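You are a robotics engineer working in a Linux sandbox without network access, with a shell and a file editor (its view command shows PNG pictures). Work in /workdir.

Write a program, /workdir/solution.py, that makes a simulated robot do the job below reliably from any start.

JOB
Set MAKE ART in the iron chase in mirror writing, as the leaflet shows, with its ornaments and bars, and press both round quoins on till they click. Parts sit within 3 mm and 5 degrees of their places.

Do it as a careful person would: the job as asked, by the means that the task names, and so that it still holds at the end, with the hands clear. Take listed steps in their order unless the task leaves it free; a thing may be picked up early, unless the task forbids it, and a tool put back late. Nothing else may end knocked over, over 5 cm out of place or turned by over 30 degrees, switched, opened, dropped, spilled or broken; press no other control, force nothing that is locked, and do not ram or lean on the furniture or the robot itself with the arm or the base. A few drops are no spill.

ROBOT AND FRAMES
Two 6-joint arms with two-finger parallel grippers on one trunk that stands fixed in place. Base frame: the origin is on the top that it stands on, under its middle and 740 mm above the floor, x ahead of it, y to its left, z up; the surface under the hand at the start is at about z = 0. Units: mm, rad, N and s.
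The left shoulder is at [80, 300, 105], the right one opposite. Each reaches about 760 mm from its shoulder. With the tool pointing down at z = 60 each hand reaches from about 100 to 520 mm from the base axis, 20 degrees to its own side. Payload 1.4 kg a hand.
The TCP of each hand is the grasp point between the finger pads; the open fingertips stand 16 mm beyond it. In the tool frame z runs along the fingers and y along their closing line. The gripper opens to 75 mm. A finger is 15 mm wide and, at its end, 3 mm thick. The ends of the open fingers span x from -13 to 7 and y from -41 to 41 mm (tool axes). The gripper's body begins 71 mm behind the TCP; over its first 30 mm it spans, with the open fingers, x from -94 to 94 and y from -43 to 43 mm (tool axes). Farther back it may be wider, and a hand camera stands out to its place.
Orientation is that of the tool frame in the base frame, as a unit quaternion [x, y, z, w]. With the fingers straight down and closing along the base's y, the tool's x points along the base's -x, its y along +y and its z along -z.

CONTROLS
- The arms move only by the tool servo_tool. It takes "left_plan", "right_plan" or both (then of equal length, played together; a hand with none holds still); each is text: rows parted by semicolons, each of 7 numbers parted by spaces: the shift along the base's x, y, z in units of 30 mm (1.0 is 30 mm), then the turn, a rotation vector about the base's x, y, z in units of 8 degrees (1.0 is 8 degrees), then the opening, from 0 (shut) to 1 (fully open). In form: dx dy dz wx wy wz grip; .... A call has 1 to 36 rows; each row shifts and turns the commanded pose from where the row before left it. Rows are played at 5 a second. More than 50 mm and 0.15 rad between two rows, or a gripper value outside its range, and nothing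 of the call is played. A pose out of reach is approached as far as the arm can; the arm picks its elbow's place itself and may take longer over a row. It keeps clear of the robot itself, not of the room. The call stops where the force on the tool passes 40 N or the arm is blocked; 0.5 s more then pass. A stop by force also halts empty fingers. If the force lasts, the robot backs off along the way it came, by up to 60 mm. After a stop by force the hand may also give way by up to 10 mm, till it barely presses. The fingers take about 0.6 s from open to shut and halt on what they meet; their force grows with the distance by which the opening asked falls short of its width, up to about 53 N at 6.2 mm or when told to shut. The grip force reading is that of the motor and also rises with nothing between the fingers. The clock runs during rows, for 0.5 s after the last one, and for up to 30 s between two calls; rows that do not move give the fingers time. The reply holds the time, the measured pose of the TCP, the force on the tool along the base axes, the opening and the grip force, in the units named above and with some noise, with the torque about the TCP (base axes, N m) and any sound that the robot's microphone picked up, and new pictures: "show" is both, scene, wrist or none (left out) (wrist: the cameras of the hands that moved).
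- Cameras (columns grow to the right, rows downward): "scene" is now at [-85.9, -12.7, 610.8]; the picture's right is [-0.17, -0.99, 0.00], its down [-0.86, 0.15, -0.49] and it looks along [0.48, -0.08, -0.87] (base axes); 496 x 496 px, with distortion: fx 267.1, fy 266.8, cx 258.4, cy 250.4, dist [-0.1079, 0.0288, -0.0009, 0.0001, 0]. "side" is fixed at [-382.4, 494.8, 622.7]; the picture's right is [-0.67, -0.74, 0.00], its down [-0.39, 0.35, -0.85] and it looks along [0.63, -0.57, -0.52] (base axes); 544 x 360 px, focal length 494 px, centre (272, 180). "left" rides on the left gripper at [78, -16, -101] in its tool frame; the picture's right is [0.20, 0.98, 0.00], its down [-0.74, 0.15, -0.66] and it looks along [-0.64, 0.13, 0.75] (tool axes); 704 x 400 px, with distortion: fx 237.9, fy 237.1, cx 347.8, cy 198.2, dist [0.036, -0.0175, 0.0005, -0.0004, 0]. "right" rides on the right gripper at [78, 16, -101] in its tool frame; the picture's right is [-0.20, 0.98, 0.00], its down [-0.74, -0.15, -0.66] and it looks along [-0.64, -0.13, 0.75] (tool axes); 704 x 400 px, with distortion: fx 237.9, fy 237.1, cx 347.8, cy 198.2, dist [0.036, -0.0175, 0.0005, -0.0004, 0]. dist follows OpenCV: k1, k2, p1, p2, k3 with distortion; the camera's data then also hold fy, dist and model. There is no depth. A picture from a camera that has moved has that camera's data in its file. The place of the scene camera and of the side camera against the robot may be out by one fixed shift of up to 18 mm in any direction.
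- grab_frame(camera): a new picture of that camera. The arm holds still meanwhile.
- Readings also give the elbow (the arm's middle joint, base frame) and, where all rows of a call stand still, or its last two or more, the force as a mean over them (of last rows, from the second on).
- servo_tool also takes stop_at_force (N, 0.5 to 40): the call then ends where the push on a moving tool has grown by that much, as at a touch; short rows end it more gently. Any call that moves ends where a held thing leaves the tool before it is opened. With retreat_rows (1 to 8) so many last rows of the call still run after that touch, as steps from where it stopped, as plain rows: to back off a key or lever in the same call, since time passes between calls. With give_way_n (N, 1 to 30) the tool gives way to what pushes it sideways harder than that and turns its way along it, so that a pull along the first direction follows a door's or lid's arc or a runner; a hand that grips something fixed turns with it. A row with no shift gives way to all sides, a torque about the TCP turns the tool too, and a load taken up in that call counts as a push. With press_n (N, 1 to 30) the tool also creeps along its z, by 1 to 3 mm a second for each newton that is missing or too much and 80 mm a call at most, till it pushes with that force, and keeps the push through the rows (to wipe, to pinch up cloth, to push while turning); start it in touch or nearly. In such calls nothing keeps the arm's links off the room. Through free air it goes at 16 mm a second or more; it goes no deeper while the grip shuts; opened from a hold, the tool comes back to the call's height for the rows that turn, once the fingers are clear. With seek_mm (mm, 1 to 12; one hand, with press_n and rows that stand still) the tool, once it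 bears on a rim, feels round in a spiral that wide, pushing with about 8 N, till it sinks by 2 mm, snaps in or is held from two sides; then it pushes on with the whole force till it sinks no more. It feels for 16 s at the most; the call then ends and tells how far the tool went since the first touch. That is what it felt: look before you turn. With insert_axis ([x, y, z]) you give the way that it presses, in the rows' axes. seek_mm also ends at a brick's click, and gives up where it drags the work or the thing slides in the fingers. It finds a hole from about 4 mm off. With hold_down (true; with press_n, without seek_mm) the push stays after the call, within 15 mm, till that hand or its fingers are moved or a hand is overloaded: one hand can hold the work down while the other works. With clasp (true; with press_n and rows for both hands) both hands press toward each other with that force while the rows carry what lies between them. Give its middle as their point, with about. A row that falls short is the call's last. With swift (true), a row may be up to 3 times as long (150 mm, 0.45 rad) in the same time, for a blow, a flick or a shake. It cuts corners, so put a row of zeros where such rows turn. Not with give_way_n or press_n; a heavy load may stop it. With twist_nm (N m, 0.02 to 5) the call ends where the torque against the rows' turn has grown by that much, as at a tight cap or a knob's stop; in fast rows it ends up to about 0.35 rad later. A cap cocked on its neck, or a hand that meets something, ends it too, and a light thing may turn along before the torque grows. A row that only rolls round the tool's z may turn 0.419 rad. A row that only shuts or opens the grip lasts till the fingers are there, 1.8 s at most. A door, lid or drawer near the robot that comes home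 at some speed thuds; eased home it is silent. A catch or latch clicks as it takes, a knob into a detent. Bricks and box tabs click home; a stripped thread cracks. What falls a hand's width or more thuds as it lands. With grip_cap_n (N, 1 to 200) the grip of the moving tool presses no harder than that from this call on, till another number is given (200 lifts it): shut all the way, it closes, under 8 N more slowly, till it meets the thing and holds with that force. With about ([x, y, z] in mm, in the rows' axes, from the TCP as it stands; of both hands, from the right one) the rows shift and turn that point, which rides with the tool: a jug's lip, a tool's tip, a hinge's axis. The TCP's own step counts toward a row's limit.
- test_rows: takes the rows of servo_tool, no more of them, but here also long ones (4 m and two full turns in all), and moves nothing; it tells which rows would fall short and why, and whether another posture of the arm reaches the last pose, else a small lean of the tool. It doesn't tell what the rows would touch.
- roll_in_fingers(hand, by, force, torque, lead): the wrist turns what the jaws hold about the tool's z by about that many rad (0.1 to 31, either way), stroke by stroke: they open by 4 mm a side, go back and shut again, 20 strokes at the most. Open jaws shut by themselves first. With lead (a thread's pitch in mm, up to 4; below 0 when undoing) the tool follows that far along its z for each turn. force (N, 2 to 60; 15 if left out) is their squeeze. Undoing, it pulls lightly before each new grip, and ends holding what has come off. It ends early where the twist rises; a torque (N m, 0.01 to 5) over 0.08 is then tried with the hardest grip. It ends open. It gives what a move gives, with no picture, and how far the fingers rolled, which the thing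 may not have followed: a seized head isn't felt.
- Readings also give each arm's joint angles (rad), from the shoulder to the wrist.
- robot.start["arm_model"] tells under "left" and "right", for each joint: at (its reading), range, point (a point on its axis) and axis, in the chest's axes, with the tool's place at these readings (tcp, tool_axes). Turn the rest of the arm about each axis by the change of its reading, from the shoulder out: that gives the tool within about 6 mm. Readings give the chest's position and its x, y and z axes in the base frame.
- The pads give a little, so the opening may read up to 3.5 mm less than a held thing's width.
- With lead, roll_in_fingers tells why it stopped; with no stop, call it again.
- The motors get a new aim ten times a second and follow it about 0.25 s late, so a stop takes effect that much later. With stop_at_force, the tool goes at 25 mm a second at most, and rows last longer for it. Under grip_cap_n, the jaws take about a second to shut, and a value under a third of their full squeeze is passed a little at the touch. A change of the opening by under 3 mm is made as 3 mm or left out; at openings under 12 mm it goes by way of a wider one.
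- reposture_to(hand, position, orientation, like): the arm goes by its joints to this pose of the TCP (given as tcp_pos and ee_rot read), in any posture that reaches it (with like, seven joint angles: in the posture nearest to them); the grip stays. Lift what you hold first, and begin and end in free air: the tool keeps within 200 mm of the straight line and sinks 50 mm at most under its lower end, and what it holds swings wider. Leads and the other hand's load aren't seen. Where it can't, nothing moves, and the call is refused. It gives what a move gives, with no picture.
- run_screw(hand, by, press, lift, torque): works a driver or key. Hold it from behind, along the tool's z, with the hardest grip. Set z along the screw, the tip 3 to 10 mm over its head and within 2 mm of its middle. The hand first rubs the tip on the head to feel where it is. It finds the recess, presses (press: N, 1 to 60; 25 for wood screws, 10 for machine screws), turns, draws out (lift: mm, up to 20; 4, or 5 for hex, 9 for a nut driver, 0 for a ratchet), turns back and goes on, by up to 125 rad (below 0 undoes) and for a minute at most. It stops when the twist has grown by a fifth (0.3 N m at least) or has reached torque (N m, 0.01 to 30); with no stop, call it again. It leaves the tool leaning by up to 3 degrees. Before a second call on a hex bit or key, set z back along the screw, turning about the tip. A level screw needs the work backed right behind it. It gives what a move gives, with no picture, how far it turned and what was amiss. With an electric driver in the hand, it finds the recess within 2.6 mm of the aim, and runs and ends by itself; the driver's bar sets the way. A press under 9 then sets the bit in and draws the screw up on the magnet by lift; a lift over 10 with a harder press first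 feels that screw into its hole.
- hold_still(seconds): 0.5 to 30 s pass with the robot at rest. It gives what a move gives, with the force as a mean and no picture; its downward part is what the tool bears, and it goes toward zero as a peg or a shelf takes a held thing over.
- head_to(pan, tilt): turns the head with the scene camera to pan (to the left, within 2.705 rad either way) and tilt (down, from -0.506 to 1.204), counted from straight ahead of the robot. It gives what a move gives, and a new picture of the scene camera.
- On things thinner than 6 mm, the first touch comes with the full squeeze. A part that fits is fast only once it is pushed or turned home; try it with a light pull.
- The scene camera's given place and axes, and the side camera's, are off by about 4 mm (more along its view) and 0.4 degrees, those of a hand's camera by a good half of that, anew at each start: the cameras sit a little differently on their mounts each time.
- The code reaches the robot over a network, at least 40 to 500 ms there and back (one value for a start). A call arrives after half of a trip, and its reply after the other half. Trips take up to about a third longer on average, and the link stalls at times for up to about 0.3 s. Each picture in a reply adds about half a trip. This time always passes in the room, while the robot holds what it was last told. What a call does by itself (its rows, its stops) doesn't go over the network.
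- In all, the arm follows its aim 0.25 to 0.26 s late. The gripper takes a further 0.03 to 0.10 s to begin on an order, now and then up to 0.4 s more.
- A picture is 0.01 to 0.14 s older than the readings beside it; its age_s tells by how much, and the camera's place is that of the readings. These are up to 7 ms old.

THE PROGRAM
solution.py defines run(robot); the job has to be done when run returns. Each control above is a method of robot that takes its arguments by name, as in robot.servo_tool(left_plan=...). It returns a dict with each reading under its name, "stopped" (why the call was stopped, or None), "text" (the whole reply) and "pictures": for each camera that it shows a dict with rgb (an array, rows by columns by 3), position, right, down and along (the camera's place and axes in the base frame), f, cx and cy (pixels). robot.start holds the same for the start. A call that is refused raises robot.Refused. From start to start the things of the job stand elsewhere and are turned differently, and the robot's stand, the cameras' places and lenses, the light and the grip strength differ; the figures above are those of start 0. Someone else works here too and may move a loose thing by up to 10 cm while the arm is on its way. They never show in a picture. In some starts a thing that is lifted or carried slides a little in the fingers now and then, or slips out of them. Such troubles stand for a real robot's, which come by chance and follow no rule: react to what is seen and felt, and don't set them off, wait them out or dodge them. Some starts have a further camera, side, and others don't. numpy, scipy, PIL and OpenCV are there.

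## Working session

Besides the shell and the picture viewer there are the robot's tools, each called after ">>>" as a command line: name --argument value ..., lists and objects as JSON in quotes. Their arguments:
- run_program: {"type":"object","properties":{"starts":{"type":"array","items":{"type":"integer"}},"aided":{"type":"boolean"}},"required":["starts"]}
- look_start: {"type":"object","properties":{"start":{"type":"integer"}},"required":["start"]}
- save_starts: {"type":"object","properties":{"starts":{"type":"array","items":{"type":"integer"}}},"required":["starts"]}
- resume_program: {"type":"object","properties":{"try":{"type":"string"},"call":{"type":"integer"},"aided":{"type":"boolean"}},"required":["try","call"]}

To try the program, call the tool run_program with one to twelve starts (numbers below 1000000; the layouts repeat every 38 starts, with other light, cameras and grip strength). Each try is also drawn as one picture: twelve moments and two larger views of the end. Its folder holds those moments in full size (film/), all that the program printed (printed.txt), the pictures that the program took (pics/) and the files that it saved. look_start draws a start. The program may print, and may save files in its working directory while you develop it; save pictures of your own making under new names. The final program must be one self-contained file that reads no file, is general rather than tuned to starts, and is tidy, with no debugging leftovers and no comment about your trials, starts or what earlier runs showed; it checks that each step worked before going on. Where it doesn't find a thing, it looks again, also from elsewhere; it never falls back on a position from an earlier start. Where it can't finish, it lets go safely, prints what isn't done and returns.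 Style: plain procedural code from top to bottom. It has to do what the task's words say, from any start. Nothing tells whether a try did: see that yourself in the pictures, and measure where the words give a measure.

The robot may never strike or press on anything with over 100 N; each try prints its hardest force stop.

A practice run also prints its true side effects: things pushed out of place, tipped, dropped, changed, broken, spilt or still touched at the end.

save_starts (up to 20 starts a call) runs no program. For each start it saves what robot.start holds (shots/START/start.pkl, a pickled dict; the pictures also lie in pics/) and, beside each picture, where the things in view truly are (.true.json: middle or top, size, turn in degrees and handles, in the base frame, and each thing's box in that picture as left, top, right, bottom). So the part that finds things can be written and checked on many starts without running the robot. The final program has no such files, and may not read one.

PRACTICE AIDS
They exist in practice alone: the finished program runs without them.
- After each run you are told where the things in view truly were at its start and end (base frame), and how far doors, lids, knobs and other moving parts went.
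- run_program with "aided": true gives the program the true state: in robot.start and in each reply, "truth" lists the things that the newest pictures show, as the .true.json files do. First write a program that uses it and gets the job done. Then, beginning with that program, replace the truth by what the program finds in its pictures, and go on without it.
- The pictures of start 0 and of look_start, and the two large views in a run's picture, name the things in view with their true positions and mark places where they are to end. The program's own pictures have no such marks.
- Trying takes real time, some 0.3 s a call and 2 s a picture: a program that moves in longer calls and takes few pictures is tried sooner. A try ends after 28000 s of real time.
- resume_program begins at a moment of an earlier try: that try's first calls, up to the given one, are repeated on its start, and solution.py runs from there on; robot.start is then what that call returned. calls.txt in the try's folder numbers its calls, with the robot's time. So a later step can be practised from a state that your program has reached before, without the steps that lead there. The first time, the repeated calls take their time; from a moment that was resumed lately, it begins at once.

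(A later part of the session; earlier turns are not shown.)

>>> run_program --starts '[20,67,28,66,104,58,105,41,38,52,74,39]' --aided true

```text
start 20: the program ran to its end; ended at 302 s after 166 calls; force stops 0; side effects: none; picture: runs/034_start20/film.png
truly, at the start (base frame, mm): iron chase middle [220.0, -63.0, 8.0], turned -133.0 degrees; letter m block middle [440.0, 357.0, 12.0], turned -72.0 degrees; letter a block middle [481.0, 116.0, 12.0], turned -179.0 degrees; letter k block middle [231.0, 214.0, 12.0], turned 62.0 degrees; letter e block middle [111.0, 77.0, 12.0], turned 45.0 degrees; diamond ornament block middle [471.0, 243.0, 12.0], turned -173.0 degrees; letter a block middle [620.0, 66.0, 12.0], turned -98.0 degrees; letter r block middle [380.0, 21.0, 12.0], turned 4.0 degrees; letter t block middle [314.0, 276.0, 12.0], turned -14.0 degrees; tree ornament block middle [372.0, 159.0, 12.0], turned 172.0 degrees; long spacing bar middle [214.0, -247.0, 7.0], turned 42.0 degrees; long spacing bar middle [-59.0, -205.0, 7.0], turned -160.0 degrees; side bar middle [313.0, -147.0, 7.0], turned 48.0 degrees; round quoin middle [122.0, -381.0, 10.0], turned 131.0 degrees; round quoin middle [77.0, -144.0, 10.0], turned 8.0 degrees; leaflet middle [432.0, -239.0, 133.0], turned -138.0 degrees
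truly, at the end (base frame, mm): iron chase middle [220.0, -63.0, 8.0], turned -133.0 degrees; letter m block middle [440.0, 357.0, 12.0], turned -72.0 degrees; letter a block middle [481.0, 116.0, 12.0], turned -179.0 degrees; letter k block middle [231.0, 214.0, 12.0], turned 62.0 degrees; letter e block middle [111.0, 77.0, 12.0], turned 45.0 degrees; diamond ornament block middle [471.0, 243.0, 12.0], turned -173.0 degrees; letter a block middle [620.0, 66.0, 12.0], turned -98.0 degrees; letter r block middle [395.0, -33.0, 12.0], turned 2.0 degrees; letter t block middle [314.0, 276.0, 12.0], turned -14.0 degrees; tree ornament block middle [372.0, 159.0, 12.0], turned 172.0 degrees; long spacing bar middle [214.0, -247.0, 7.0], turned 42.0 degrees; long spacing bar middle [-59.0, -205.0, 7.0], turned -160.0 degrees; side bar middle [313.0, -147.0, 7.0], turned 48.0 degrees; round quoin middle [330.0, 81.0, 10.0], turned -36.0 degrees; round quoin middle [77.0, -144.0, 10.0], turned 8.0 degrees; leaflet middle [432.0, -239.0, 133.0], turned -138.0 degrees
took quoin [ 104. -388.] attempt 0
The form is set and both quoins have clicked.

start 67: the program ran to its end; ended at 261 s after 180 calls; force stops 0; side effects: none; picture: runs/034_start67/film.png
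truly, at the start (base frame, mm): iron chase middle [305.0, -94.0, 8.0], turned -90.0 degrees; letter m block middle [79.0, -126.0, 12.0], turned -57.0 degrees; letter a block middle [372.0, 67.0, 12.0], turned 160.0 degrees; letter k block middle [129.0, -42.0, 12.0], turned -70.0 degrees; letter e block middle [153.0, 311.0, 12.0], turned -16.0 degrees; diamond ornament block middle [257.0, 78.0, 12.0], turned 173.0 degrees; letter a block middle [368.0, 184.0, 12.0], turned -75.0 degrees; letter r block middle [133.0, 168.0, 12.0], turned -86.0 degrees; letter t block middle [318.0, 325.0, 12.0], turned 75.0 degrees; tree ornament block middle [294.0, 221.0, 12.0], turned -31.0 degrees; long spacing bar middle [405.0, -225.0, 7.0], turned 5.0 degrees; long spacing bar middle [173.0, -339.0, 7.0], turned -76.0 degrees; side bar middle [362.0, -291.0, 7.0], turned -152.0 degrees; round quoin middle [163.0, -176.0, 10.0], turned -60.0 degrees; round quoin middle [310.0, -449.0, 10.0], turned 150.0 degrees; ink tin middle [634.0, 370.0, 28.0], turned 0.0 degrees
truly, at the end (base frame, mm): iron chase middle [305.0, -94.0, 8.0], turned -90.0 degrees; letter m block middle [79.0, -126.0, 12.0], turned -57.0 degrees; letter a block middle [372.0, 67.0, 12.0], turned 160.0 degrees; letter k block middle [129.0, -42.0, 12.0], turned -70.0 degrees; letter e block middle [153.0, 311.0, 12.0], turned -16.0 degrees; diamond ornament block middle [257.0, 78.0, 12.0], turned 173.0 degrees; letter a block middle [368.0, 184.0, 12.0], turned -75.0 degrees; letter r block middle [133.0, 168.0, 12.0], turned -86.0 degrees; letter t block middle [318.0, 325.0, 12.0], turned 75.0 degrees; tree ornament block middle [294.0, 221.0, 12.0], turned -31.0 degrees; long spacing bar middle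 [405.0, -225.0, 7.0], turned 5.0 degrees; long spacing bar middle [173.0, -339.0, 7.0], turned -76.0 degrees; side bar middle [362.0, -291.0, 7.0], turned -152.0 degrees; round quoin middle [163.0, -176.0, 10.0], turned -60.0 degrees; round quoin middle [310.0, -449.0, 10.0], turned 150.0 degrees; ink tin middle [634.0, 370.0, 28.0], turned 0.0 degrees
setback the fingers met something beside the E
setback the fingers met something beside the E
setback the fingers met something beside the E
setback the fingers met something beside the E
The form is set and both quoins have clicked.

start 28: the program ran to its end; ended at 258 s after 146 calls; force stops 0; side effects: none; picture: runs/034_start28/film.png
truly, at the start (base frame, mm): iron chase middle [346.0, 14.0, 8.0], turned -175.0 degrees; letter m block middle [489.0, 280.0, 12.0], turned 74.0 degrees; letter a block middle [147.0, 292.0, 12.0], turned 124.0 degrees; letter k block middle [335.0, -123.0, 12.0], turned -143.0 degrees; letter e block middle [396.0, 205.0, 12.0], turned -20.0 degrees; diamond ornament block middle [79.0, 29.0, 12.0], turned -7.0 degrees; letter a block middle [293.0, 259.0, 12.0], turned -15.0 degrees; letter r block middle [184.0, 96.0, 12.0], turned -7.0 degrees; letter t block middle [342.0, 405.0, 12.0], turned -1.0 degrees; tree ornament block middle [294.0, 184.0, 12.0], turned 0.0 degrees; long spacing bar middle [167.0, -161.0, 7.0], turned -96.0 degrees; long spacing bar middle [408.0, -402.0, 7.0], turned 3.0 degrees; side bar middle [509.0, -247.0, 7.0], turned 147.0 degrees; round quoin middle [419.0, -207.0, 10.0], turned -177.0 degrees; round quoin middle [490.0, -33.0, 10.0], turned 126.0 degrees; ink tin middle [699.0, 320.0, 28.0], turned 0.0 degrees
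truly, at the end (base frame, mm): iron chase middle [346.0, 14.0, 8.0], turned -175.0 degrees; letter m block middle [489.0, 280.0, 12.0], turned 74.0 degrees; letter a block middle [217.0, 195.0, 12.0], turned 150.0 degrees; letter k block middle [335.0, -123.0, 12.0], turned -143.0 degrees; letter e block middle [396.0, 205.0, 12.0], turned -20.0 degrees; diamond ornament block middle [122.0, 22.0, 12.0], turned 0.0 degrees; letter a block middle [300.0, 255.0, 12.0], turned -16.0 degrees; letter r block middle [184.0, 96.0, 12.0], turned -7.0 degrees; letter t block middle [342.0, 405.0, 12.0], turned -1.0 degrees; tree ornament block middle [294.0, 184.0, 12.0], turned 0.0 degrees; long spacing bar middle [167.0, -161.0, 7.0], turned -96.0 degrees; long spacing bar middle [408.0, -402.0, 7.0], turned 3.0 degrees; side bar middle [509.0, -247.0, 7.0], turned 147.0 degrees; round quoin middle [419.0, -207.0, 10.0], turned -177.0 degrees; round quoin middle [490.0, -33.0, 10.0], turned 126.0 degrees
took A [149. 297.] attempt 0
took diamond [84. 32.] attempt 0
The form is set and both quoins have clicked.

start 66: the program ran to its end; ended at 260 s after 154 calls; force stops 0; side effects: none; picture: runs/034_start66/film.png
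truly, at the start (base frame, mm): iron chase middle [346.0, 14.0, 8.0], turned -175.0 degrees; letter m block middle [489.0, 280.0, 12.0], turned 74.0 degrees; letter a block middle [147.0, 292.0, 12.0], turned 124.0 degrees; letter k block middle [335.0, -123.0, 12.0], turned -143.0 degrees; letter e block middle [396.0, 205.0, 12.0], turned -20.0 degrees; diamond ornament block middle [79.0, 29.0, 12.0], turned -7.0 degrees; letter a block middle [293.0, 259.0, 12.0], turned -15.0 degrees; letter r block middle [184.0, 96.0, 12.0], turned -7.0 degrees; letter t block middle [342.0, 405.0, 12.0], turned -1.0 degrees; tree ornament block middle [294.0, 184.0, 12.0], turned 0.0 degrees; long spacing bar middle [167.0, -161.0, 7.0], turned -96.0 degrees; long spacing bar middle [408.0, -402.0, 7.0], turned 3.0 degrees; side bar middle [509.0, -247.0, 7.0], turned 147.0 degrees; round quoin middle [419.0, -207.0, 10.0], turned -177.0 degrees; round quoin middle [490.0, -33.0, 10.0], turned 126.0 degrees; ink tin middle [699.0, 320.0, 28.0], turned 0.0 degrees
truly, at the end (base frame, mm): iron chase middle [346.0, 14.0, 8.0], turned -175.0 degrees; letter m block middle [489.0, 280.0, 12.0], turned 74.0 degrees; letter a block middle [217.0, 200.0, 12.0], turned -31.0 degrees; letter k block middle [335.0, -123.0, 12.0], turned -143.0 degrees; letter e block middle [396.0, 205.0, 12.0], turned -20.0 degrees; diamond ornament block middle [124.0, 13.0, 12.0], turned -1.0 degrees; letter a block middle [293.0, 259.0, 12.0], turned -15.0 degrees; letter r block middle [189.0, 93.0, 12.0], turned -6.0 degrees; letter t block middle [342.0, 405.0, 12.0], turned -1.0 degrees; tree ornament block middle [294.0, 184.0, 12.0], turned 0.0 degrees; long spacing bar middle [167.0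, -161.0, 7.0], turned -96.0 degrees; long spacing bar middle [408.0, -402.0, 7.0], turned 3.0 degrees; side bar middle [509.0, -247.0, 7.0], turned 147.0 degrees; round quoin middle [419.0, -207.0, 10.0], turned -177.0 degrees; round quoin middle [490.0, -33.0, 10.0], turned 126.0 degrees
took A [148. 295.] attempt 0
took diamond [83. 33.] attempt 0
The form is set and both quoins have clicked.

start 104: the program ran to its end; ended at 236 s after 137 calls; force stops 0; side effects: none; picture: runs/034_start104/film.png
truly, at the start (base frame, mm): iron chase middle [346.0, 14.0, 8.0], turned -175.0 degrees; letter m block middle [489.0, 280.0, 12.0], turned 74.0 degrees; letter a block middle [147.0, 292.0, 12.0], turned 124.0 degrees; letter k block middle [335.0, -123.0, 12.0], turned -143.0 degrees; letter e block middle [396.0, 205.0, 12.0], turned -20.0 degrees; diamond ornament block middle [79.0, 29.0, 12.0], turned -7.0 degrees; letter a block middle [293.0, 259.0, 12.0], turned -15.0 degrees; letter r block middle [184.0, 96.0, 12.0], turned -7.0 degrees; letter t block middle [342.0, 405.0, 12.0], turned -1.0 degrees; tree ornament block middle [294.0, 184.0, 12.0], turned 0.0 degrees; long spacing bar middle [167.0, -161.0, 7.0], turned -96.0 degrees; long spacing bar middle [408.0, -402.0, 7.0], turned 3.0 degrees; side bar middle [509.0, -247.0, 7.0], turned 147.0 degrees; round quoin middle [419.0, -207.0, 10.0], turned -177.0 degrees; round quoin middle [490.0, -33.0, 10.0], turned 126.0 degrees; ink tin middle [699.0, 320.0, 28.0], turned 0.0 degrees
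truly, at the end (base frame, mm): iron chase middle [346.0, 14.0, 8.0], turned -175.0 degrees; letter m block middle [489.0, 280.0, 12.0], turned 74.0 degrees; letter a block middle [217.0, 198.0, 12.0], turned 150.0 degrees; letter k block middle [335.0, -123.0, 12.0], turned -143.0 degrees; letter e block middle [396.0, 205.0, 12.0], turned -20.0 degrees; diamond ornament block middle [124.0, 17.0, 12.0], turned 0.0 degrees; letter a block middle [300.0, 255.0, 12.0], turned -16.0 degrees; letter r block middle [184.0, 96.0, 12.0], turned -7.0 degrees; letter t block middle [342.0, 405.0, 12.0], turned -1.0 degrees; tree ornament block middle [294.0, 184.0, 12.0], turned 0.0 degrees; long spacing bar middle [167.0, -161.0, 7.0], turned -96.0 degrees; long spacing bar middle [408.0, -402.0, 7.0], turned 3.0 degrees; side bar middle [509.0, -247.0, 7.0], turned 147.0 degrees; round quoin middle [419.0, -207.0, 10.0], turned -177.0 degrees; round quoin middle [490.0, -33.0, 10.0], turned 126.0 degrees
took A [148. 295.] attempt 0
took diamond [83. 32.] attempt 0
The form is set and both quoins have clicked.

start 58: the simulator could not run this start; take another

start 105: the program ran to its end; ended at 299 s after 152 calls; force stops 0; side effects: none; picture: runs/034_start105/film.png
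truly, at the start (base frame, mm): iron chase middle [305.0, -94.0, 8.0], turned -90.0 degrees; letter m block middle [79.0, -126.0, 12.0], turned -57.0 degrees; letter a block middle [372.0, 67.0, 12.0], turned 160.0 degrees; letter k block middle [129.0, -42.0, 12.0], turned -70.0 degrees; letter e block middle [153.0, 311.0, 12.0], turned -16.0 degrees; diamond ornament block middle [257.0, 78.0, 12.0], turned 173.0 degrees; letter a block middle [368.0, 184.0, 12.0], turned -75.0 degrees; letter r block middle [133.0, 168.0, 12.0], turned -86.0 degrees; letter t block middle [318.0, 325.0, 12.0], turned 75.0 degrees; tree ornament block middle [294.0, 221.0, 12.0], turned -31.0 degrees; long spacing bar middle [405.0, -225.0, 7.0], turned 5.0 degrees; long spacing bar middle [173.0, -339.0, 7.0], turned -76.0 degrees; side bar middle [362.0, -291.0, 7.0], turned -152.0 degrees; round quoin middle [163.0, -176.0, 10.0], turned -60.0 degrees; round quoin middle [310.0, -449.0, 10.0], turned 150.0 degrees; ink tin middle [634.0, 370.0, 28.0], turned 0.0 degrees
truly, at the end (base frame, mm): iron chase middle [305.0, -94.0, 8.0], turned -90.0 degrees; letter m block middle [79.0, -126.0, 12.0], turned -57.0 degrees; letter a block middle [372.0, 67.0, 12.0], turned 160.0 degrees; letter k block middle [129.0, -42.0, 12.0], turned -70.0 degrees; letter e block middle [194.0, 200.0, 12.0], turned 155.0 degrees; diamond ornament block middle [257.0, 78.0, 12.0], turned 173.0 degrees; letter a block middle [368.0, 184.0, 12.0], turned -75.0 degrees; letter r block middle [164.0, 84.0, 12.0], turned 150.0 degrees; letter t block middle [318.0, 325.0, 12.0], turned 75.0 degrees; tree ornament block middle [294.0, 221.0, 12.0], turned -31.0 degrees; long spacing bar middle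 [405.0, -225.0, 7.0], turned 5.0 degrees; long spacing bar middle [173.0, -339.0, 7.0], turned -76.0 degrees; side bar middle [362.0, -291.0, 7.0], turned -152.0 degrees; round quoin middle [163.0, -176.0, 10.0], turned -60.0 degrees; round quoin middle [310.0, -449.0, 10.0], turned 150.0 degrees; ink tin middle [634.0, 370.0, 28.0], turned 0.0 degrees
took R [129. 170.] attempt 0
took E [144. 315.] attempt 0
The form is set and both quoins have clicked.

start 41: the program ran to its end; ended at 283 s after 166 calls; force stops 0; side effects: none; picture: runs/034_start41/film.png
truly, at the start (base frame, mm): iron chase middle [313.0, 120.0, 8.0], turned -6.0 degrees; letter m block middle [133.0, 421.0, 12.0], turned 54.0 degrees; letter a block middle [322.0, 306.0, 12.0], turned 92.0 degrees; letter k block middle [389.0, 465.0, 12.0], turned 143.0 degrees; letter e block middle [487.0, 182.0, 12.0], turned -19.0 degrees; diamond ornament block middle [150.0, 329.0, 12.0], turned 103.0 degrees; letter a block middle [530.0, 404.0, 12.0], turned 66.0 degrees; letter r block middle [93.0, 112.0, 12.0], turned -9.0 degrees; letter t block middle [314.0, 485.0, 12.0], turned -51.0 degrees; tree ornament block middle [477.0, 20.0, 12.0], turned 25.0 degrees; long spacing bar middle [138.0, -153.0, 7.0], turned -107.0 degrees; long spacing bar middle [416.0, -290.0, 7.0], turned 154.0 degrees; side bar middle [291.0, -71.0, 7.0], turned -163.0 degrees; round quoin middle [450.0, -125.0, 10.0], turned 109.0 degrees; round quoin middle [471.0, -56.0, 10.0], turned 78.0 degrees; leaflet middle [647.0, 65.0, 133.0], turned -91.0 degrees
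truly, at the end (base frame, mm): iron chase middle [313.0, 120.0, 8.0], turned -6.0 degrees; letter m block middle [181.0, 434.0, 12.0], turned 151.0 degrees; letter a block middle [322.0, 306.0, 12.0], turned 92.0 degrees; letter k block middle [389.0, 465.0, 12.0], turned 143.0 degrees; letter e block middle [487.0, 182.0, 12.0], turned -19.0 degrees; diamond ornament block middle [204.0, 349.0, 12.0], turned 30.0 degrees; letter a block middle [530.0, 404.0, 12.0], turned 66.0 degrees; letter r block middle [93.0, 112.0, 12.0], turned -9.0 degrees; letter t block middle [314.0, 485.0, 12.0], turned -51.0 degrees; tree ornament block middle [477.0, 20.0, 12.0], turned 25.0 degrees; long spacing bar middle [163.0, -157.0, 7.0], turned -62.0 degrees; long spacing bar middle [416.0, -290.0, 7.0], turned 154.0 degrees; side bar middle [291.0, -71.0, 7.0], turned -163.0 degrees; round quoin middle [450.0, -125.0, 10.0], turned 109.0 degrees; round quoin middle [471.0, -56.0, 10.0], turned 78.0 degrees
took long bar [ 130. -154.] attempt 0
took diamond [136. 332.] attempt 0
took M [117. 424.] attempt 0
The form is set and both quoins have clicked.

start 38: the program ran to its end; ended at 181 s after 120 calls; force stops 0; side effects: none; picture: runs/034_start38/film.png
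truly, at the start (base frame, mm): iron chase middle [298.0, -64.0, 8.0], turned -91.0 degrees; letter m block middle [335.0, 153.0, 12.0], turned -42.0 degrees; letter a block middle [251.0, 150.0, 12.0], turned -35.0 degrees; letter k block middle [465.0, 21.0, 12.0], turned -44.0 degrees; letter e block middle [109.0, 126.0, 12.0], turned -25.0 degrees; diamond ornament block middle [522.0, 230.0, 12.0], turned -71.0 degrees; letter a block middle [167.0, 201.0, 12.0], turned -27.0 degrees; letter r block middle [154.0, -262.0, 12.0], turned -179.0 degrees; letter t block middle [242.0, 275.0, 12.0], turned 150.0 degrees; tree ornament block middle [106.0, -111.0, 12.0], turned 153.0 degrees; long spacing bar middle [216.0, -293.0, 7.0], turned -89.0 degrees; long spacing bar middle [238.0, -444.0, 7.0], turned -18.0 degrees; side bar middle [306.0, -255.0, 7.0], turned -41.0 degrees; round quoin middle [349.0, -362.0, 10.0], turned 40.0 degrees; round quoin middle [431.0, -172.0, 10.0], turned 85.0 degrees; ink tin middle [634.0, 370.0, 28.0], turned 0.0 degrees
truly, at the end (base frame, mm): iron chase middle [298.0, -64.0, 8.0], turned -91.0 degrees; letter m block middle [335.0, 153.0, 12.0], turned -42.0 degrees; letter a block middle [251.0, 150.0, 12.0], turned -35.0 degrees; letter k block middle [465.0, 21.0, 12.0], turned -44.0 degrees; letter e block middle [109.0, 126.0, 12.0], turned -25.0 degrees; diamond ornament block middle [522.0, 230.0, 12.0], turned -71.0 degrees; letter a block middle [167.0, 201.0, 12.0], turned -27.0 degrees; letter r block middle [139.0, -41.0, 12.0], turned 150.0 degrees; letter t block middle [242.0, 275.0, 12.0], turned 150.0 degrees; tree ornament block middle [106.0, -111.0, 12.0], turned 153.0 degrees; long spacing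 bar middle [216.0, -293.0, 7.0], turned -89.0 degrees; long spacing bar middle [238.0, -444.0, 7.0], turned -18.0 degrees; side bar middle [306.0, -255.0, 7.0], turned -41.0 degrees; round quoin middle [349.0, -362.0, 10.0], turned 40.0 degrees; round quoin middle [431.0, -172.0, 10.0], turned 85.0 degrees; ink tin middle [634.0, 370.0, 28.0], turned 0.0 degrees
took R [ 140. -263.] attempt 0
The form is set and both quoins have clicked.

start 52: the program ran to its end; ended at 260 s after 199 calls; force stops 0; side effects: none; picture: runs/034_start52/film.png
truly, at the start (base frame, mm): iron chase middle [313.0, -203.0, 8.0], turned 10.0 degrees; letter m block middle [469.0, -174.0, 12.0], turned 12.0 degrees; letter a block middle [338.0, -35.0, 12.0], turned 55.0 degrees; letter k block middle [403.0, -22.0, 12.0], turned 93.0 degrees; letter e block middle [142.0, -145.0, 12.0], turned -169.0 degrees; diamond ornament block middle [159.0, -276.0, 12.0], turned -98.0 degrees; letter a block middle [163.0, 203.0, 12.0], turned 110.0 degrees; letter r block middle [509.0, 65.0, 12.0], turned 29.0 degrees; letter t block middle [483.0, 174.0, 12.0], turned 147.0 degrees; tree ornament block middle [112.0, -40.0, 12.0], turned 5.0 degrees; long spacing bar middle [238.0, -395.0, 7.0], turned -118.0 degrees; long spacing bar middle [328.0, -439.0, 7.0], turned -92.0 degrees; side bar middle [410.0, -430.0, 7.0], turned 177.0 degrees; round quoin middle [436.0, -598.0, 10.0], turned 94.0 degrees; round quoin middle [489.0, -339.0, 10.0], turned -134.0 degrees; leaflet middle [654.0, -170.0, 133.0], turned -93.0 degrees
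truly, at the end (base frame, mm): iron chase middle [313.0, -203.0, 8.0], turned 10.0 degrees; letter m block middle [469.0, -174.0, 12.0], turned 12.0 degrees; letter a block middle [338.0, -35.0, 12.0], turned 55.0 degrees; letter k block middle [403.0, -22.0, 12.0], turned 93.0 degrees; letter e block middle [142.0, -145.0, 12.0], turned -169.0 degrees; diamond ornament block middle [169.0, -366.0, 12.0], turned -59.0 degrees; letter a block middle [163.0, 203.0, 12.0], turned 110.0 degrees; letter r block middle [509.0, 65.0, 12.0], turned 29.0 degrees; letter t block middle [483.0, 174.0, 12.0], turned 147.0 degrees; tree ornament block middle [112.0, -40.0, 12.0], turned 5.0 degrees; long spacing bar middle [238.0, -395.0, 7.0], turned -118.0 degrees; long spacing bar middle [328.0, -439.0, 7.0], turned -92.0 degrees; side bar middle [410.0, -430.0, 7.0], turned 177.0 degrees; round quoin middle [436.0, -598.0, 10.0], turned 94.0 degrees; round quoin middle [489.0, -339.0, 10.0], turned -134.0 degrees
took diamond [ 150. -281.] attempt 0
The form is set and both quoins have clicked.

start 74: the program ran to its end; ended at 242 s after 163 calls; force stops 0; side effects: none; picture: runs/034_start74/film.png
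truly, at the start (base frame, mm): iron chase middle [376.0, -269.0, 8.0], turned -7.0 degrees; letter m block middle [114.0, 96.0, 12.0], turned -156.0 degrees; letter a block middle [274.0, 136.0, 12.0], turned -148.0 degrees; letter k block middle [175.0, -46.0, 12.0], turned 44.0 degrees; letter e block middle [176.0, 53.0, 12.0], turned -15.0 degrees; diamond ornament block middle [141.0, -238.0, 12.0], turned 50.0 degrees; letter a block middle [400.0, 55.0, 12.0], turned -59.0 degrees; letter r block middle [507.0, -114.0, 12.0], turned -154.0 degrees; letter t block middle [429.0, -70.0, 12.0], turned -61.0 degrees; tree ornament block middle [289.0, -55.0, 12.0], turned 69.0 degrees; long spacing bar middle [440.0, -560.0, 7.0], turned -166.0 degrees; long spacing bar middle [163.0, -364.0, 7.0], turned -92.0 degrees; side bar middle [514.0, -432.0, 7.0], turned -92.0 degrees; round quoin middle [359.0, -403.0, 10.0], turned -34.0 degrees; round quoin middle [245.0, -400.0, 10.0], turned 108.0 degrees; ink tin middle [684.0, 220.0, 28.0], turned 0.0 degrees
truly, at the end (base frame, mm): iron chase middle [376.0, -269.0, 8.0], turned -7.0 degrees; letter m block middle [114.0, 96.0, 12.0], turned -156.0 degrees; letter a block middle [274.0, 136.0, 12.0], turned -148.0 degrees; letter k block middle [175.0, -46.0, 12.0], turned 44.0 degrees; letter e block middle [176.0, 53.0, 12.0], turned -15.0 degrees; diamond ornament block middle [167.0, -156.0, 12.0], turned 30.0 degrees; letter a block middle [400.0, 55.0, 12.0], turned -59.0 degrees; letter r block middle [507.0, -114.0, 12.0], turned -154.0 degrees; letter t block middle [429.0, -70.0, 12.0], turned -61.0 degrees; tree ornament block middle [289.0, -55.0, 12.0], turned 69.0 degrees; long spacing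 bar middle [440.0, -560.0, 7.0], turned -166.0 degrees; long spacing bar middle [197.0, -288.0, 7.0], turned -93.0 degrees; side bar middle [514.0, -432.0, 7.0], turned -92.0 degrees; round quoin middle [359.0, -403.0, 10.0], turned -34.0 degrees; round quoin middle [245.0, -400.0, 10.0], turned 108.0 degrees
setback lost sight of the long bar
giveup no long bar is to be seen
setback the fingers met something beside the diamond
took diamond [ 133. -234.] attempt 1
The form is set and both quoins have clicked.

start 39: the program ran to its end; ended at 248 s after 140 calls; force stops 0; side effects: none; picture: runs/034_start39/film.png
truly, at the start (base frame, mm): iron chase middle [323.0, 288.0, 8.0], turned 89.0 degrees; letter m block middle [355.0, 531.0, 12.0], turned -114.0 degrees; letter a block middle [421.0, 672.0, 12.0], turned -171.0 degrees; letter k block middle [163.0, 510.0, 12.0], turned -175.0 degrees; letter e block middle [276.0, 587.0, 12.0], turned 7.0 degrees; letter a block middle [394.0, 436.0, 12.0], turned -175.0 degrees; letter r block middle [190.0, 334.0, 12.0], turned 120.0 degrees; letter t block middle [304.0, 470.0, 12.0], turned 104.0 degrees; tree ornament block middle [439.0, 527.0, 12.0], turned 153.0 degrees; long spacing bar middle [399.0, -37.0, 7.0], turned 136.0 degrees; long spacing bar middle [196.0, 108.0, 7.0], turned -79.0 degrees; side bar middle [387.0, 93.0, 7.0], turned -102.0 degrees; round quoin middle [174.0, 257.0, 10.0], turned 129.0 degrees; round quoin middle [85.0, -45.0, 10.0], turned 158.0 degrees
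truly, at the end (base frame, mm): iron chase middle [323.0, 288.0, 8.0], turned 89.0 degrees; letter m block middle [355.0, 531.0, 12.0], turned -114.0 degrees; letter a block middle [421.0, 672.0, 12.0], turned -171.0 degrees; letter k block middle [163.0, 510.0, 12.0], turned -175.0 degrees; letter e block middle [276.0, 587.0, 12.0], turned 7.0 degrees; diamond ornament block middle [125.0, 438.0, 12.0], turned -180.0 degrees; letter a block middle [394.0, 436.0, 12.0], turned -175.0 degrees; letter r block middle [190.0, 334.0, 12.0], turned 120.0 degrees; letter t block middle [304.0, 470.0, 12.0], turned 104.0 degrees; tree ornament block middle [439.0, 527.0, 12.0], turned 153.0 degrees; long spacing bar middle [399.0, -37.0, 7.0], turned 136.0 degrees; long spacing bar middle [196.0, 108.0, 7.0], turned -79.0 degrees; side bar middle [387.0, 93.0, 7.0], turned -102.0 degrees; round quoin middle [174.0, 257.0, 10.0], turned 129.0 degrees; round quoin middle [85.0, -45.0, 10.0], turned 158.0 degrees; leaflet middle [586.0, 294.0, 133.0], turned -90.0 degrees
took diamond [101. 424.] attempt 0
The form is set and both quoins have clicked.
```

```bash
cd /workdir && sed -n '/STATE 3 E/,$p' runs/034_start67/trace.txt | grep -v 'reads\|every row' | cut -c1-210 | head -75
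```

```text
[78 135s] STATE 3 E
[79 135s] TEXT test_rows ["left hand would fall short: row 11, 14 (row 11: the arm would meet the robot's body; short by 6.0 mm and 0.0 rad; no clear posture reaches the last pose from here; it does with the to
[79 135s]  travel left -0.7 [8, 8, 34, 34] 0
[79 135s] CANNOT work at left [154.46 311.99  22.99] [-0.11  0.27  0.73 -0.34  0.1  -0.13]
[80 135s] TEXT test_rows ["left hand would fall short: row 26 (row 26: the arm would meet the robot's body; short by 9.0 mm and 0.0 rad; another posture of the arm reaches the last pose)"]
[80 135s]  travel left -0.7 [-6, 8, 34, 34] 0
[80 135s] CANNOT work at left [150.27 333.57  23.98] [ 0.89  0.04  0.87 -0.43 -0.2   0.36]
[81 135s] TEXT test_rows ["left hand would fall short: row 26 (row 26: the arm would meet the robot's body; short by 8.0 mm and 0.0 rad; another posture of the arm reaches the last pose)"]
[81 135s]  travel left -0.7 [-5, 8, 34, 34] 0
[81 135s] CANNOT work at left [150.54 334.57  22.96] [ 0.92  0.2   0.81 -0.39 -0.23  0.31]
[82 135s] TEXT test_rows ["left hand would fall short: row 10, 12, 13 (row 10: the arm would meet the robot's body; short by 25.0 mm and 0.0 rad; no clear posture reaches the last pose from here; it does with t
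[82 135s]  travel left -0.7 [8, 8, 34, 34] 0
[82 135s] CANNOT work at left [157.31 311.21  24.  ] [-0.1   0.13  0.78 -0.39  0.08 -0.15]
[83 135s] TEXT test_rows ["left hand would fall short: row 11, 14 (row 11: the arm would meet the robot's body; short by 6.0 mm and 0.0 rad; no clear posture reaches the last pose from here; it does with the to
[83 135s]  travel left -0.7 [8, 8, 34, 34] 0
[83 135s] CANNOT work at left [154.46 311.99  22.99] [-0.11  0.27  0.73 -0.34  0.1  -0.13]
[84 135s] TEXT test_rows ["left hand would fall short: row 26 (row 26: the arm would meet the robot's body; short by 6.0 mm and 0.0 rad; another posture of the arm reaches the last pose)"]
[84 135s]  travel left -0.7 [-5, 8, 34, 34] 0
[84 135s] CANNOT work at left [150.74 335.28  22.45] [ 0.94  0.32  0.77 -0.35 -0.25  0.27]
[85 135s] TEXT test_rows ["left hand would fall short: row 26 (row 26: the arm would meet the robot's body; short by 9.0 mm and 0.0 rad; another posture of the arm reaches the last pose)"]
[85 135s]  travel left -0.7 [-6, 8, 34, 34] 0
[85 135s] CANNOT work at left [150.27 333.57  23.98] [ 0.89  0.04  0.87 -0.43 -0.2   0.36]
[86 135s] TEXT test_rows ["left hand would fall short: row 10, 12, 13 (row 10: the arm would meet the robot's body; short by 25.0 mm and 0.0 rad; no clear posture reaches the last pose from here; it does with t
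[86 135s]  travel left -0.7 [8, 8, 34, 34] 0
[86 135s] CANNOT work at left [157.31 311.21  24.  ] [-0.1   0.13  0.78 -0.39  0.08 -0.15]
[87 135s] TEXT test_rows ["left hand would fall short: row 26 (row 26: the arm would meet the robot's body; short by 6.0 mm and 0.0 rad; another posture of the arm reaches the last pose)"]
[87 135s]  travel left -0.7 [-5, 8, 34, 34] 0
[87 135s] CANNOT work at left [150.74 335.28  22.45] [ 0.94  0.32  0.77 -0.35 -0.25  0.27]
[88 135s] TEXT test_rows ["left hand would fall short: row 26 (row 26: the arm would meet the robot's body; short by 9.0 mm and 0.0 rad; another posture of the arm reaches the last pose)"]
[88 135s]  travel left -0.7 [-6, 8, 34, 34] 0
[88 135s] CANNOT work at left [150.27 333.57  23.98] [ 0.89  0.04  0.87 -0.43 -0.2   0.36]
[89 135s]  travel left 0.43 [8, 8, 34, 34] 0
[90 135s]  travel left 1.96 [8, 8, 34, 34] 0
[90 135s] PLAN E [145.07 314.54] left 13.11 42 56 33.63
[91 153s]   send left [122.61 175.8  129.63] lag [ 10.   6.  -9.  -5.   1. -12.] F [-0.09, 1.56, -1.1] open 55.9 0.0
[92 153s]  travel left 0.75 [8, 8, 34, 34] 0
[94 157s]   send left [147.35 312.5   56.34] lag [11. 11.  1. -6.  9. -8.] F [-0.85, -0.5, 1.18] open 55.9 0.0
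[95 158s]   send left [147.35 312.5   56.34] lag [ 9. 10.  1. -6.  8. -8.] F [-0.16, -0.75, 1.23] open 55.9 0.1
[95 158s]  look #25 left
[95 158s]  fit E share 0.9 160 d [ -0.16  -0.15   2.96   0.64   2.14 -10.6 ] sd [0.13 0.2  0.75 7.03 5.5  7.11] at [144.88 314.44   2.96] -15.92
[95 158s]  fit R share 0.88 158 d [ -1.56  -0.16   0.94  -1.86  -1.83 -41.21] sd [0.39 0.2  0.51 5.62 5.05 6.4 ] at [124.97 171.11   2.93] -84.86
[95 158s]  settle 0 2.08 13.05 False
[97 160s]   send left [146.36 312.61  44.99] lag [  1. -13.   8. -16.   9.  -7.] F [2.85, -0.42, -0.77] open 55.9 0.0
[97 160s]  settle 1 2.4 1.21 True
[99 162s]   send left [148.1  313.44  43.25] lag [ -0. -13.   8. -13.   7.  15.] F [2.15, -0.21, -0.68] open 55.9 0.0
[99 162s]  settle 2 0.51 -0.64 True
[99 162s]  settle 0 0.51 19.36 True
[101 164s]   send left [147.78 314.08  27.58] lag [  1.  30.   4. -21.   3.  17.] F [-0.72, 1.71, 7.31] open 55.8 0.1
[101 164s]  settle 1 1.73 4.25 True
[103 166s]   send left [147.83 313.58  28.5 ] lag [  1.  24.   9. -34.  -5.  22.] F [0.43, 1.8, 7.86] open 55.8 0.1
[103 166s]  settle 2 1.51 5.27 True
[103 166s] BLOCKED 1.51 5.27
[103 166s] SETBACK the fingers met something beside the E
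[104 166s] TEXT test_rows ["left hand would fall short: row 4 (row 4: the arm would meet the robot's body; short by 5.0 mm and 0.017 rad; another posture of the arm reaches the last pose)"]
[105 167s]   send left [146.93 314.03  38.13] lag [-3. -4.  4. 10. -6. 14.] F None open 55.9 0.1
[105 167s] BARRED 3
[107 169s]   send left [156.34 312.81  52.28] lag [ -1.   9. -11.  12.  -6.  12.] F [-3.11, 0.6, -0.01] open 55.9 0.1
[108 170s]   send left [156.34 312.81  52.28] lag [ -1.   9. -11.  12.  -6.  12.] F [-2.48, 0.28, 0.03] open 75.0 0.1
[109 170s]  travel left 2.29 [8, 8, 34, 34] 0
[111 174s]   send left [181.44 322.13 130.41] lag [  1. -10.  -4.  -6.  -9.  21.] F [0.12, -0.67, -0.93] open 75.0 0.0
[112 175s]   send left [181.53 322.14 130.45] lag [  1. -10.  -4.  -6.  -8.  16.] F [0.44, -0.59, -0.67] open 75.0 0.0
[112 175s]  look #26 left
[112 175s]  fit E share 0.74 145 d [ -0.89  -0.87   0.16  -1.38  -0.8  -12.44] sd [0.22 0.2  1.07 5.78 6.09 7.67] at [145.52 314.78   2.73] -15.71
[112 175s]  fit diamond share 0.91 124 d [ 2.17 -1.32 -2.87 -0.09 -0.98 28.37] sd [ 1.03  1.31  1.44  5.66  5.93 10.55] at [252.08  81.29  -1.51] -5.87
[112 175s]  fit T share 0.84 143 d [ -0.33  -1.02  -3.56  -0.21  -0.47 -19.09] sd [ 0.68  1.41  1.63  6.14  6.23 13.47] at [311.   329.81  -1.68] 73.91
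[112 175s]  fit A share 0.89 163 d [-2.66  1.15 -3.48 -0.91 -1.29 39.79] sd [ 1.92  0.66  1.27  5.64  5.84 12.39] at [366.12  71.81  -2.43] 159.78
[112 175s]  fit tree share 0.81 106 d [ -0.61  -3.96  -2.    -0.28   0.45 -32.54] sd [ 1.71  0.31  2.03  6.19  6.2  17.22] at [287.11 225.51  -0.13] 148.14
[112 175s]  fit tree share 0.89 118 d [  1.41   3.97  -3.02   0.41  -0.31 -31.47] sd [ 1.59  0.31  1.87  6.19  6.17 16.47] at [287.8  225.12  -1.16] -31.8
[112 175s] STATE 3 E
[113 175s] TEXT test_rows ["left hand would fall short: row 7, 10 (row 7: the arm would meet the robot's body; short by 24.0 mm and 0.0 rad; no clear posture reaches the last pose from here; it does with the to
[113 175s]  travel left -0.7 [8, 8, 34, 34] 0
[113 175s] CANNOT work at left [157.74 311.37  24.59] [-0.1   0.13  0.78 -0.39  0.09 -0.15]
[114 175s]  travel left 0.12 [-5, 8, 34, 34] 0
[115 175s]  travel left 1.33 [8, 8, 34, 34] 0
[115 175s] PLAN E [145.07 314.54] left 15.11 28 48 38.54
```

```bash
cd /workdir && sed -n '/STATE 5 diamond/,$p' runs/034_start74/trace.txt | grep -v 'reads\|every row' | cut -c1-210 | head -50
```

```text
[99 165s] STATE 5 diamond
[100 165s]  travel right 6.14 [8, 8, 34, 34] 0
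[102 170s]   send right [ 212.55 -404.28  139.67] lag [  3.   5.  -8. -10.  -6.   0.] F [-1.43, 0.8, -2.24] open 75.0 0.0
[103 170s] TEXT test_rows ["left hand would fall short: row 22 (row 22: the arm would meet the robot's body; short by 3.0 mm and 0.0 rad; another posture of the arm reaches the last pose)"]
[103 170s]  travel left -0.7 [8, 8, 34, 34] 0
[103 170s] CANNOT work at left [ 141.16 -225.14   23.51] [-1.3   0.79 -0.38 -0.85 -0.57 -0.86]
[104 170s] TEXT test_rows ["left hand would fall short: row 22 (row 22: the arm would meet the robot's body; short by 3.0 mm and 0.0 rad; another posture of the arm reaches the last pose)"]
[104 170s]  travel left -0.7 [8, 8, 34, 34] 0
[104 170s] CANNOT work at left [ 141.16 -225.14   23.51] [-1.3   0.79 -0.38 -0.85 -0.57 -0.86]
[105 170s]  travel right 1.39 [8, 8, 34, 34] 0
[106 170s]  travel right 2.91 [8, 8, 34, 34] 0
[106 170s] PLAN diamond [ 133.07 -234.37] right 10.88 42 51 16.86
[107 175s]   send right [ 212.96 -404.39  139.83] lag [ 4.  5. -8. -8. -7.  0.] F [-1.28, 0.99, -1.65] open 51.0 0.1
[108 175s]  travel right 1.38 [8, 8, 34, 34] 0
[110 180s]   send right [ 137.54 -227.68   55.82] lag [  4.  16.   3. -10. -12.   3.] F [1.13, -0.05, 1.62] open 51.0 0.1
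[111 180s]   send right [ 137.44 -227.69   55.81] lag [  3.  15.   3.  -9. -11.   3.] F [0.43, -0.15, 1.2] open 51.0 0.1
[111 180s]  look #26 right
[111 180s]  fit diamond share 0.9 112 d [-4.42  0.8  -0.11 -0.15  1.56 -7.97] sd [0.18 0.29 1.25 7.15 6.11 9.23] at [ 129.55 -237.16   -0.11] 48.21
[111 180s]  fit quoin share 0.92 65 d [-1.44 -0.1  -0.9  -0.11 -2.51 -0.19] sd [  1.43   0.24   1.18   6.29   6.47 133.39] at [ 230.39 -400.68   -0.96] 119.67
[111 180s]  settle 0 2.62 15.05 False
[113 183s]   send right [ 134.56 -231.54   41.84] lag [ -3. -11.   9. -13.  -9.  -8.] F [0.85, 2.65, -0.27] open 51.0 0.0
[113 183s]  settle 1 1.49 0.56 True
[113 183s]  settle 0 1.49 20.56 True
[115 185s]   send right [ 133.61 -233.36   24.26] lag [  1.  18.   1. -22.  -6.  -5.] F [-1.36, -0.23, 4.6] open 51.0 0.0
[115 185s]  settle 1 4.41 3.67 True
[117 187s]   send right [ 132.17 -233.67   24.55] lag [ -3.  10.   1. -40.   7.  17.] F [0.13, -0.06, 4.08] open 51.0 0.1
[117 187s]  settle 2 5.77 4.09 True
[119 189s]   send right [ 132.27 -233.94   24.57] lag [  2.   8.   2. -57.   7.  17.] F [-1.03, 0.43, 5.11] open 51.0 0.1
[119 189s]  settle 3 5.92 4.13 True
[121 191s]   send right [ 132.48 -233.95   24.56] lag [  1.   8.   2. -74.   7.  18.] F [-1.11, -0.39, 5.22] open 51.0 0.0
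[121 191s]  settle 4 5.78 4.13 True
[123 193s]   send right [ 132.47 -233.92   24.25] lag [  1.   9.   2. -89.   8.  17.] F [-0.14, 0.33, 6.41] open 51.0 0.0
[123 193s]  settle 5 5.75 3.81 True
[123 193s] UNSETTLED 5.75 3.81
[123 193s] SETBACK the fingers met something beside the diamond
[125 195s]   send right [ 132.81 -233.9    53.89] lag [ 0.  9. -8.  5.  8.  4.] F [-1.62, -2.44, -0.64] open 51.0 0.1
[126 197s]   send right [ 132.86 -233.96   53.89] lag [ 1.  9. -8.  5.  8.  4.] F [-1.34, -1.51, -0.14] open 75.0 0.1
[127 197s]  travel right 2.54 [8, 8, 34, 34] 0
[129 200s]   send right [ 123.4  -243.51  130.93] lag [-2. -7. -4.  2.  9. -3.] F [-0.68, 0.97, -0.8] open 75.0 0.0
[130 201s]   send right [ 123.4  -243.51  130.93] lag [-2. -7. -4.  2.  9. -3.] F [-0.55, 1.22, -0.9] open 75.0 0.1
[130 201s]  look #27 right
[130 201s]  fit diamond share 0.99 137 d [  0.3   -0.36  -0.44  -0.15  -1.34 -75.18] sd [ 0.61  0.23  1.52  6.22  6.05 12.41] at [ 133.17 -234.01   -0.53] 48.19
[130 201s]  fit long bar share 1.0 175 d [-0.12 -0.05  0.98 -2.94  0.11  3.93] sd [0.31 0.52 0.88 6.15 6.42 4.74] at [ 188.48 -286.01    0.9 ] 85.47
[130 201s]  fit quoin share 1.0 69 d [ 0.31  0.03 -1.06  0.52  0.49 -0.36] sd [  1.41   0.23   1.43   6.31   6.21 133.39] at [ 233.29 -399.25   -1.12] -33.82
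[130 201s]  fit quoin share 0.87 62 d [ 0.46 -0.55 -0.29 -0.02  0.07 -0.24] sd [  2.13   0.33   1.48   6.35   6.2  133.39] at [ 343.9  -403.99   -0.33] -21.0
[130 201s] STATE 5 diamond
[131 201s]  travel right 0.12 [-2, 8, 34, 34] 0
[132 201s]  travel right 1.52 [8, 8, 34, 34] 0
[132 201s] PLAN diamond [ 133.07 -234.37] right 8.1 20 29 21.98
[133 205s]   send right [ 123.31 -243.74  131.39] lag [-4. -3. -4.  0. 10.  1.] F [-0.14, 0.71, -0.94] open 28.6 0.0
```

```bash
cd /workdir && for s in 67 28 66 104 105 20 38 52 41; do echo == $s; grep 'PLAN\|BLOCKED\|BARRED\|UNSETT\|TOOK' runs/034_start$s/trace.txt | cut -c1-100; done;  sed -n '/^\[115 .*PLAN/,$p' runs/034_start67/trace.txt | grep 'send\|settle\|BLOCK\|BARR\|PLAN\|SETB' | cut -c1-150 | head -60
```

```text
== 67
[90 135s] PLAN E [145.07 314.54] left 13.11 42 56 33.63
[103 166s] BLOCKED 1.51 5.27
[105 167s] BARRED 3
[115 175s] PLAN E [145.07 314.54] left 15.11 28 48 38.54
[126 192s] BLOCKED 2.44 6.15
[137 201s] PLAN E [145.07 314.54] left 15.11 28 48 45.44
[148 220s] BLOCKED 2.37 5.54
[159 229s] PLAN E [145.07 314.54] left 15.11 28 48 52.43
[170 248s] BLOCKED 2.06 5.47
== 28
[81 161s] PLAN A [149.46 296.52] left 6.09 34 54 10.41
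[107 197s] TOOK A
[117 206s] PLAN diamond [83.73 31.78] left 2.71 42 48 6.12
[143 252s] TOOK diamond
== 66
[73 146s] PLAN A [147.69 295.35] left 6.09 34 54 10.86
[115 195s] TOOK A
[123 208s] PLAN diamond [83.3 33.2] right 0.68 42 51 4.5
[149 251s] TOOK diamond
== 104
[73 141s] PLAN A [147.95 295.11] left 6.09 34 54 10.89
[99 176s] TOOK A
[108 185s] PLAN diamond [82.63 32.27] right 0.68 42 48 5.82
[132 227s] TOOK diamond
== 105
[84 172s] PLAN R [128.59 169.95] left 0.0 32 52 3.23
[112 223s] TOOK R
[117 226s] PLAN E [144.   315.36] left 8.1 28 42 16.35
[147 288s] TOOK E
== 20
[136 239s] PLAN quoin [ 104.38 -387.52] right 9.77 26 32 17.25
[161 288s] TOOK quoin
== 38
[89 144s] PLAN R [ 140.13 -263.  ] right 7.82 42 62 11.46
[115 174s] TOOK R
== 52
[152 218s] PLAN diamond [ 150.3  -280.71] right 6.09 20 40 6.68
[196 256s] TOOK diamond
== 41
[74 138s] PLAN long bar [ 130.4  -153.56] left 1.19 14 34 1.24
[100 183s] TOOK long bar
[105 187s] PLAN diamond [135.62 332.39] left 10.95 20 34 15.82
[131 230s] TOOK diamond
[133 230s] PLAN M [116.54 424.23] left 2.71 42 62 6.0
[161 275s] TOOK M
[115 175s] PLAN E [145.07 314.54] left 15.11 28 48 38.54
[116 180s]   send left [181.51 321.81 131.46] lag [ 3. -2. -3. -7. -8. 11.] F [0.94, 0.29, -0.05] open 48.0 0.1
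[119 185s]   send left [149.67 335.65  57.04] lag [  3.   5.   9. -10. -12.  16.] F [0.11, -0.88, 1.72] open 48.0 0.0
[120 186s]   send left [149.56 335.53  57.01] lag [  3.   5.   8.  -9. -11.  14.] F [0.46, -0.66, 0.96] open 48.0 0.1
[120 186s]  settle 0 1.35 12.48 False
[122 188s]   send left [149.38 333.83  45.95] lag [  6. -17.  16. -15.  -6.  10.] F [1.36, 2.09, -0.27] open 48.0 0.0
[122 188s]  settle 1 0.38 0.76 True
[122 188s]  settle 0 0.38 20.76 True
[124 190s]   send left [148.14 331.93  29.41] lag [  4.  34.   6. -25.  -7.   4.] F [-0.25, -1.43, 8.15] open 47.9 0.1
[124 190s]  settle 1 2.8 4.99 True
[126 192s]   send left [148.45 332.3   30.45] lag [  4.  26.  13. -42.  -5.  -6.] F [1.02, 0.1, 8.93] open 47.9 0.1
[126 192s]  settle 2 2.44 6.15 True
[126 192s] BLOCKED 2.44 6.15
[126 192s] SETBACK the fingers met something beside the E
[128 194s]   send left [149.69 334.29  53.06] lag [ 7. 11. -3.  8. -5. -1.] F [-1.93, -2.77, 0.37] open 48.0 0.1
[129 196s]   send left [149.87 334.14  53.13] lag [ 6. 10. -3.  8. -3. -0.] F [-1.05, -1.5, 0.1] open 75.0 0.1
[132 200s]   send left [180.12 318.82 130.14] lag [ 5. -9. -6. -7.  2. -6.] F [-0.25, 0.82, -1.39] open 75.0 0.1
[133 201s]   send left [180.12 318.82 130.14] lag [ 5. -9. -6. -7.  2. -6.] F [0.21, 1.23, -1.53] open 75.0 0.1
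[137 201s] PLAN E [145.07 314.54] left 15.11 28 48 45.44
[138 208s]   send left [180.52 318.74 131.07] lag [ 7. -1. -5. -6.  1. -7.] F [0.56, 0.92, -0.27] open 48.0 0.0
[141 213s]   send left [151.45 336.5   58.02] lag [  7.   2.  16. -13. -11.   5.] F [0.24, -0.74, 1.8] open 48.0 0.1
[142 214s]   send left [151.43 336.42  58.  ] lag [  7.   2.  14. -12.  -9.   5.] F [0.27, -0.57, 1.37] open 48.0 0.1
[142 214s]  settle 0 2.7 13.4 False
[144 216s]   send left [149.26 334.02  45.53] lag [  5. -12.  14. -11.  -8.   8.] F [1.49, 2.32, -0.56] open 48.0 0.1
[144 216s]  settle 1 0.48 0.2 True
[144 216s]  settle 0 0.48 20.2 True
[146 219s]   send left [148.52 332.73  28.9 ] lag [  3.  26.  10. -25.  -7.   8.] F [0.09, -0.88, 7.55] open 47.9 0.1
[146 219s]  settle 1 2.04 4.39 True
[148 220s]   send left [148.15 332.77  29.94] lag [  2.  20.  14. -39.  -7.  -5.] F [1.36, -0.47, 7.9] open 47.9 0.1
[148 220s]  settle 2 2.37 5.54 True
[148 220s] BLOCKED 2.37 5.54
[148 220s] SETBACK the fingers met something beside the E
[150 222s]   send left [150.22 334.83  52.14] lag [ 7.  6. -2. 12. -3. -1.] F [-1.48, -2.42, -0.01] open 48.0 0.0
[151 224s]   send left [150.41 334.75  52.33] lag [ 4.  2. -2. 11. -1.  1.] F [-1.08, -1.92, -0.28] open 75.0 0.0
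[154 228s]   send left [180.28 319.96 130.01] lag [-4. -7. -7. -5.  5.  5.] F [-0.17, 1.15, -1.15] open 75.0 0.1
[155 229s]   send left [180.49 319.91 130.09] lag [-4. -5. -7. -4.  5.  3.] F [-0.02, -0.27, -1.05] open 75.0 0.1
[159 229s] PLAN E [145.07 314.54] left 15.11 28 48 52.43
[160 236s]   send left [180.67 319.77 130.37] lag [-2. -6. -6. -4.  5.  4.] F [0.14, 0.78, -0.84] open 48.0 0.1
[163 241s]   send left [150.96 334.69  56.81] lag [10.  7.  5. -6. -6.  7.] F [0.08, -0.66, 1.83] open 48.0 0.0
[164 242s]   send left [150.94 334.6   56.79] lag [ 9.  7.  5. -6. -6.  7.] F [0.41, -0.35, 1.1] open 48.0 0.0
[164 242s]  settle 0 1.2 12.64 False
[166 244s]   send left [148.69 332.53  45.16] lag [  4. -13.   9. -11.  -4.  12.] F [1.27, 1.5, -0.17] open 48.0 0.1
[166 244s]  settle 1 1.16 0.37 True
[166 244s]  settle 0 1.16 20.37 True
[168 246s]   send left [148.77 332.38  28.65] lag [  5.  25.   6. -26.  -5.   3.] F [-0.76, -1.72, 7.03] open 47.9 0.1
[168 246s]  settle 1 1.99 4.5 True
[170 248s]   send left [148.63 332.54  29.5 ] lag [  3.  17.  12. -40.  -5.  -6.] F [0.47, -2.17, 7.32] open 47.9 0.1
[170 248s]  settle 2 2.06 5.47 True
[170 248s] BLOCKED 2.06 5.47
[170 248s] SETBACK the fingers met something beside the E
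[172 250s]   send left [150.09 334.08  52.01] lag [ 6.  7. -5. 12. -2. -2.] F [-1.2, -2.75, 0.46] open 48.0 0.0
[173 252s]   send left [150.11 334.17  52.03] lag [ 5.  7. -5. 12. -2. -2.] F [-0.57, -1.15, -0.1] open 75.0 0.0
[176 256s]   send left [179.81 318.72 129.44] lag [ 4. -7. -9. -5.  2. -6.] F [0.01, 0.87, -1.71] open 75.0 0.1
[177 257s]   send left [179.81 318.72 129.44] lag [ 4. -7. -9. -5.  2. -6.] F [-0.23, 0.29, -1.25] open 75.0 0.1
[180 261s]   send left [212.88 404.23 138.83] lag [ 6.  1. -9. -9. -2.  4.] F [-1.74, -2.1, -2.56] open 75.0 0.0
```

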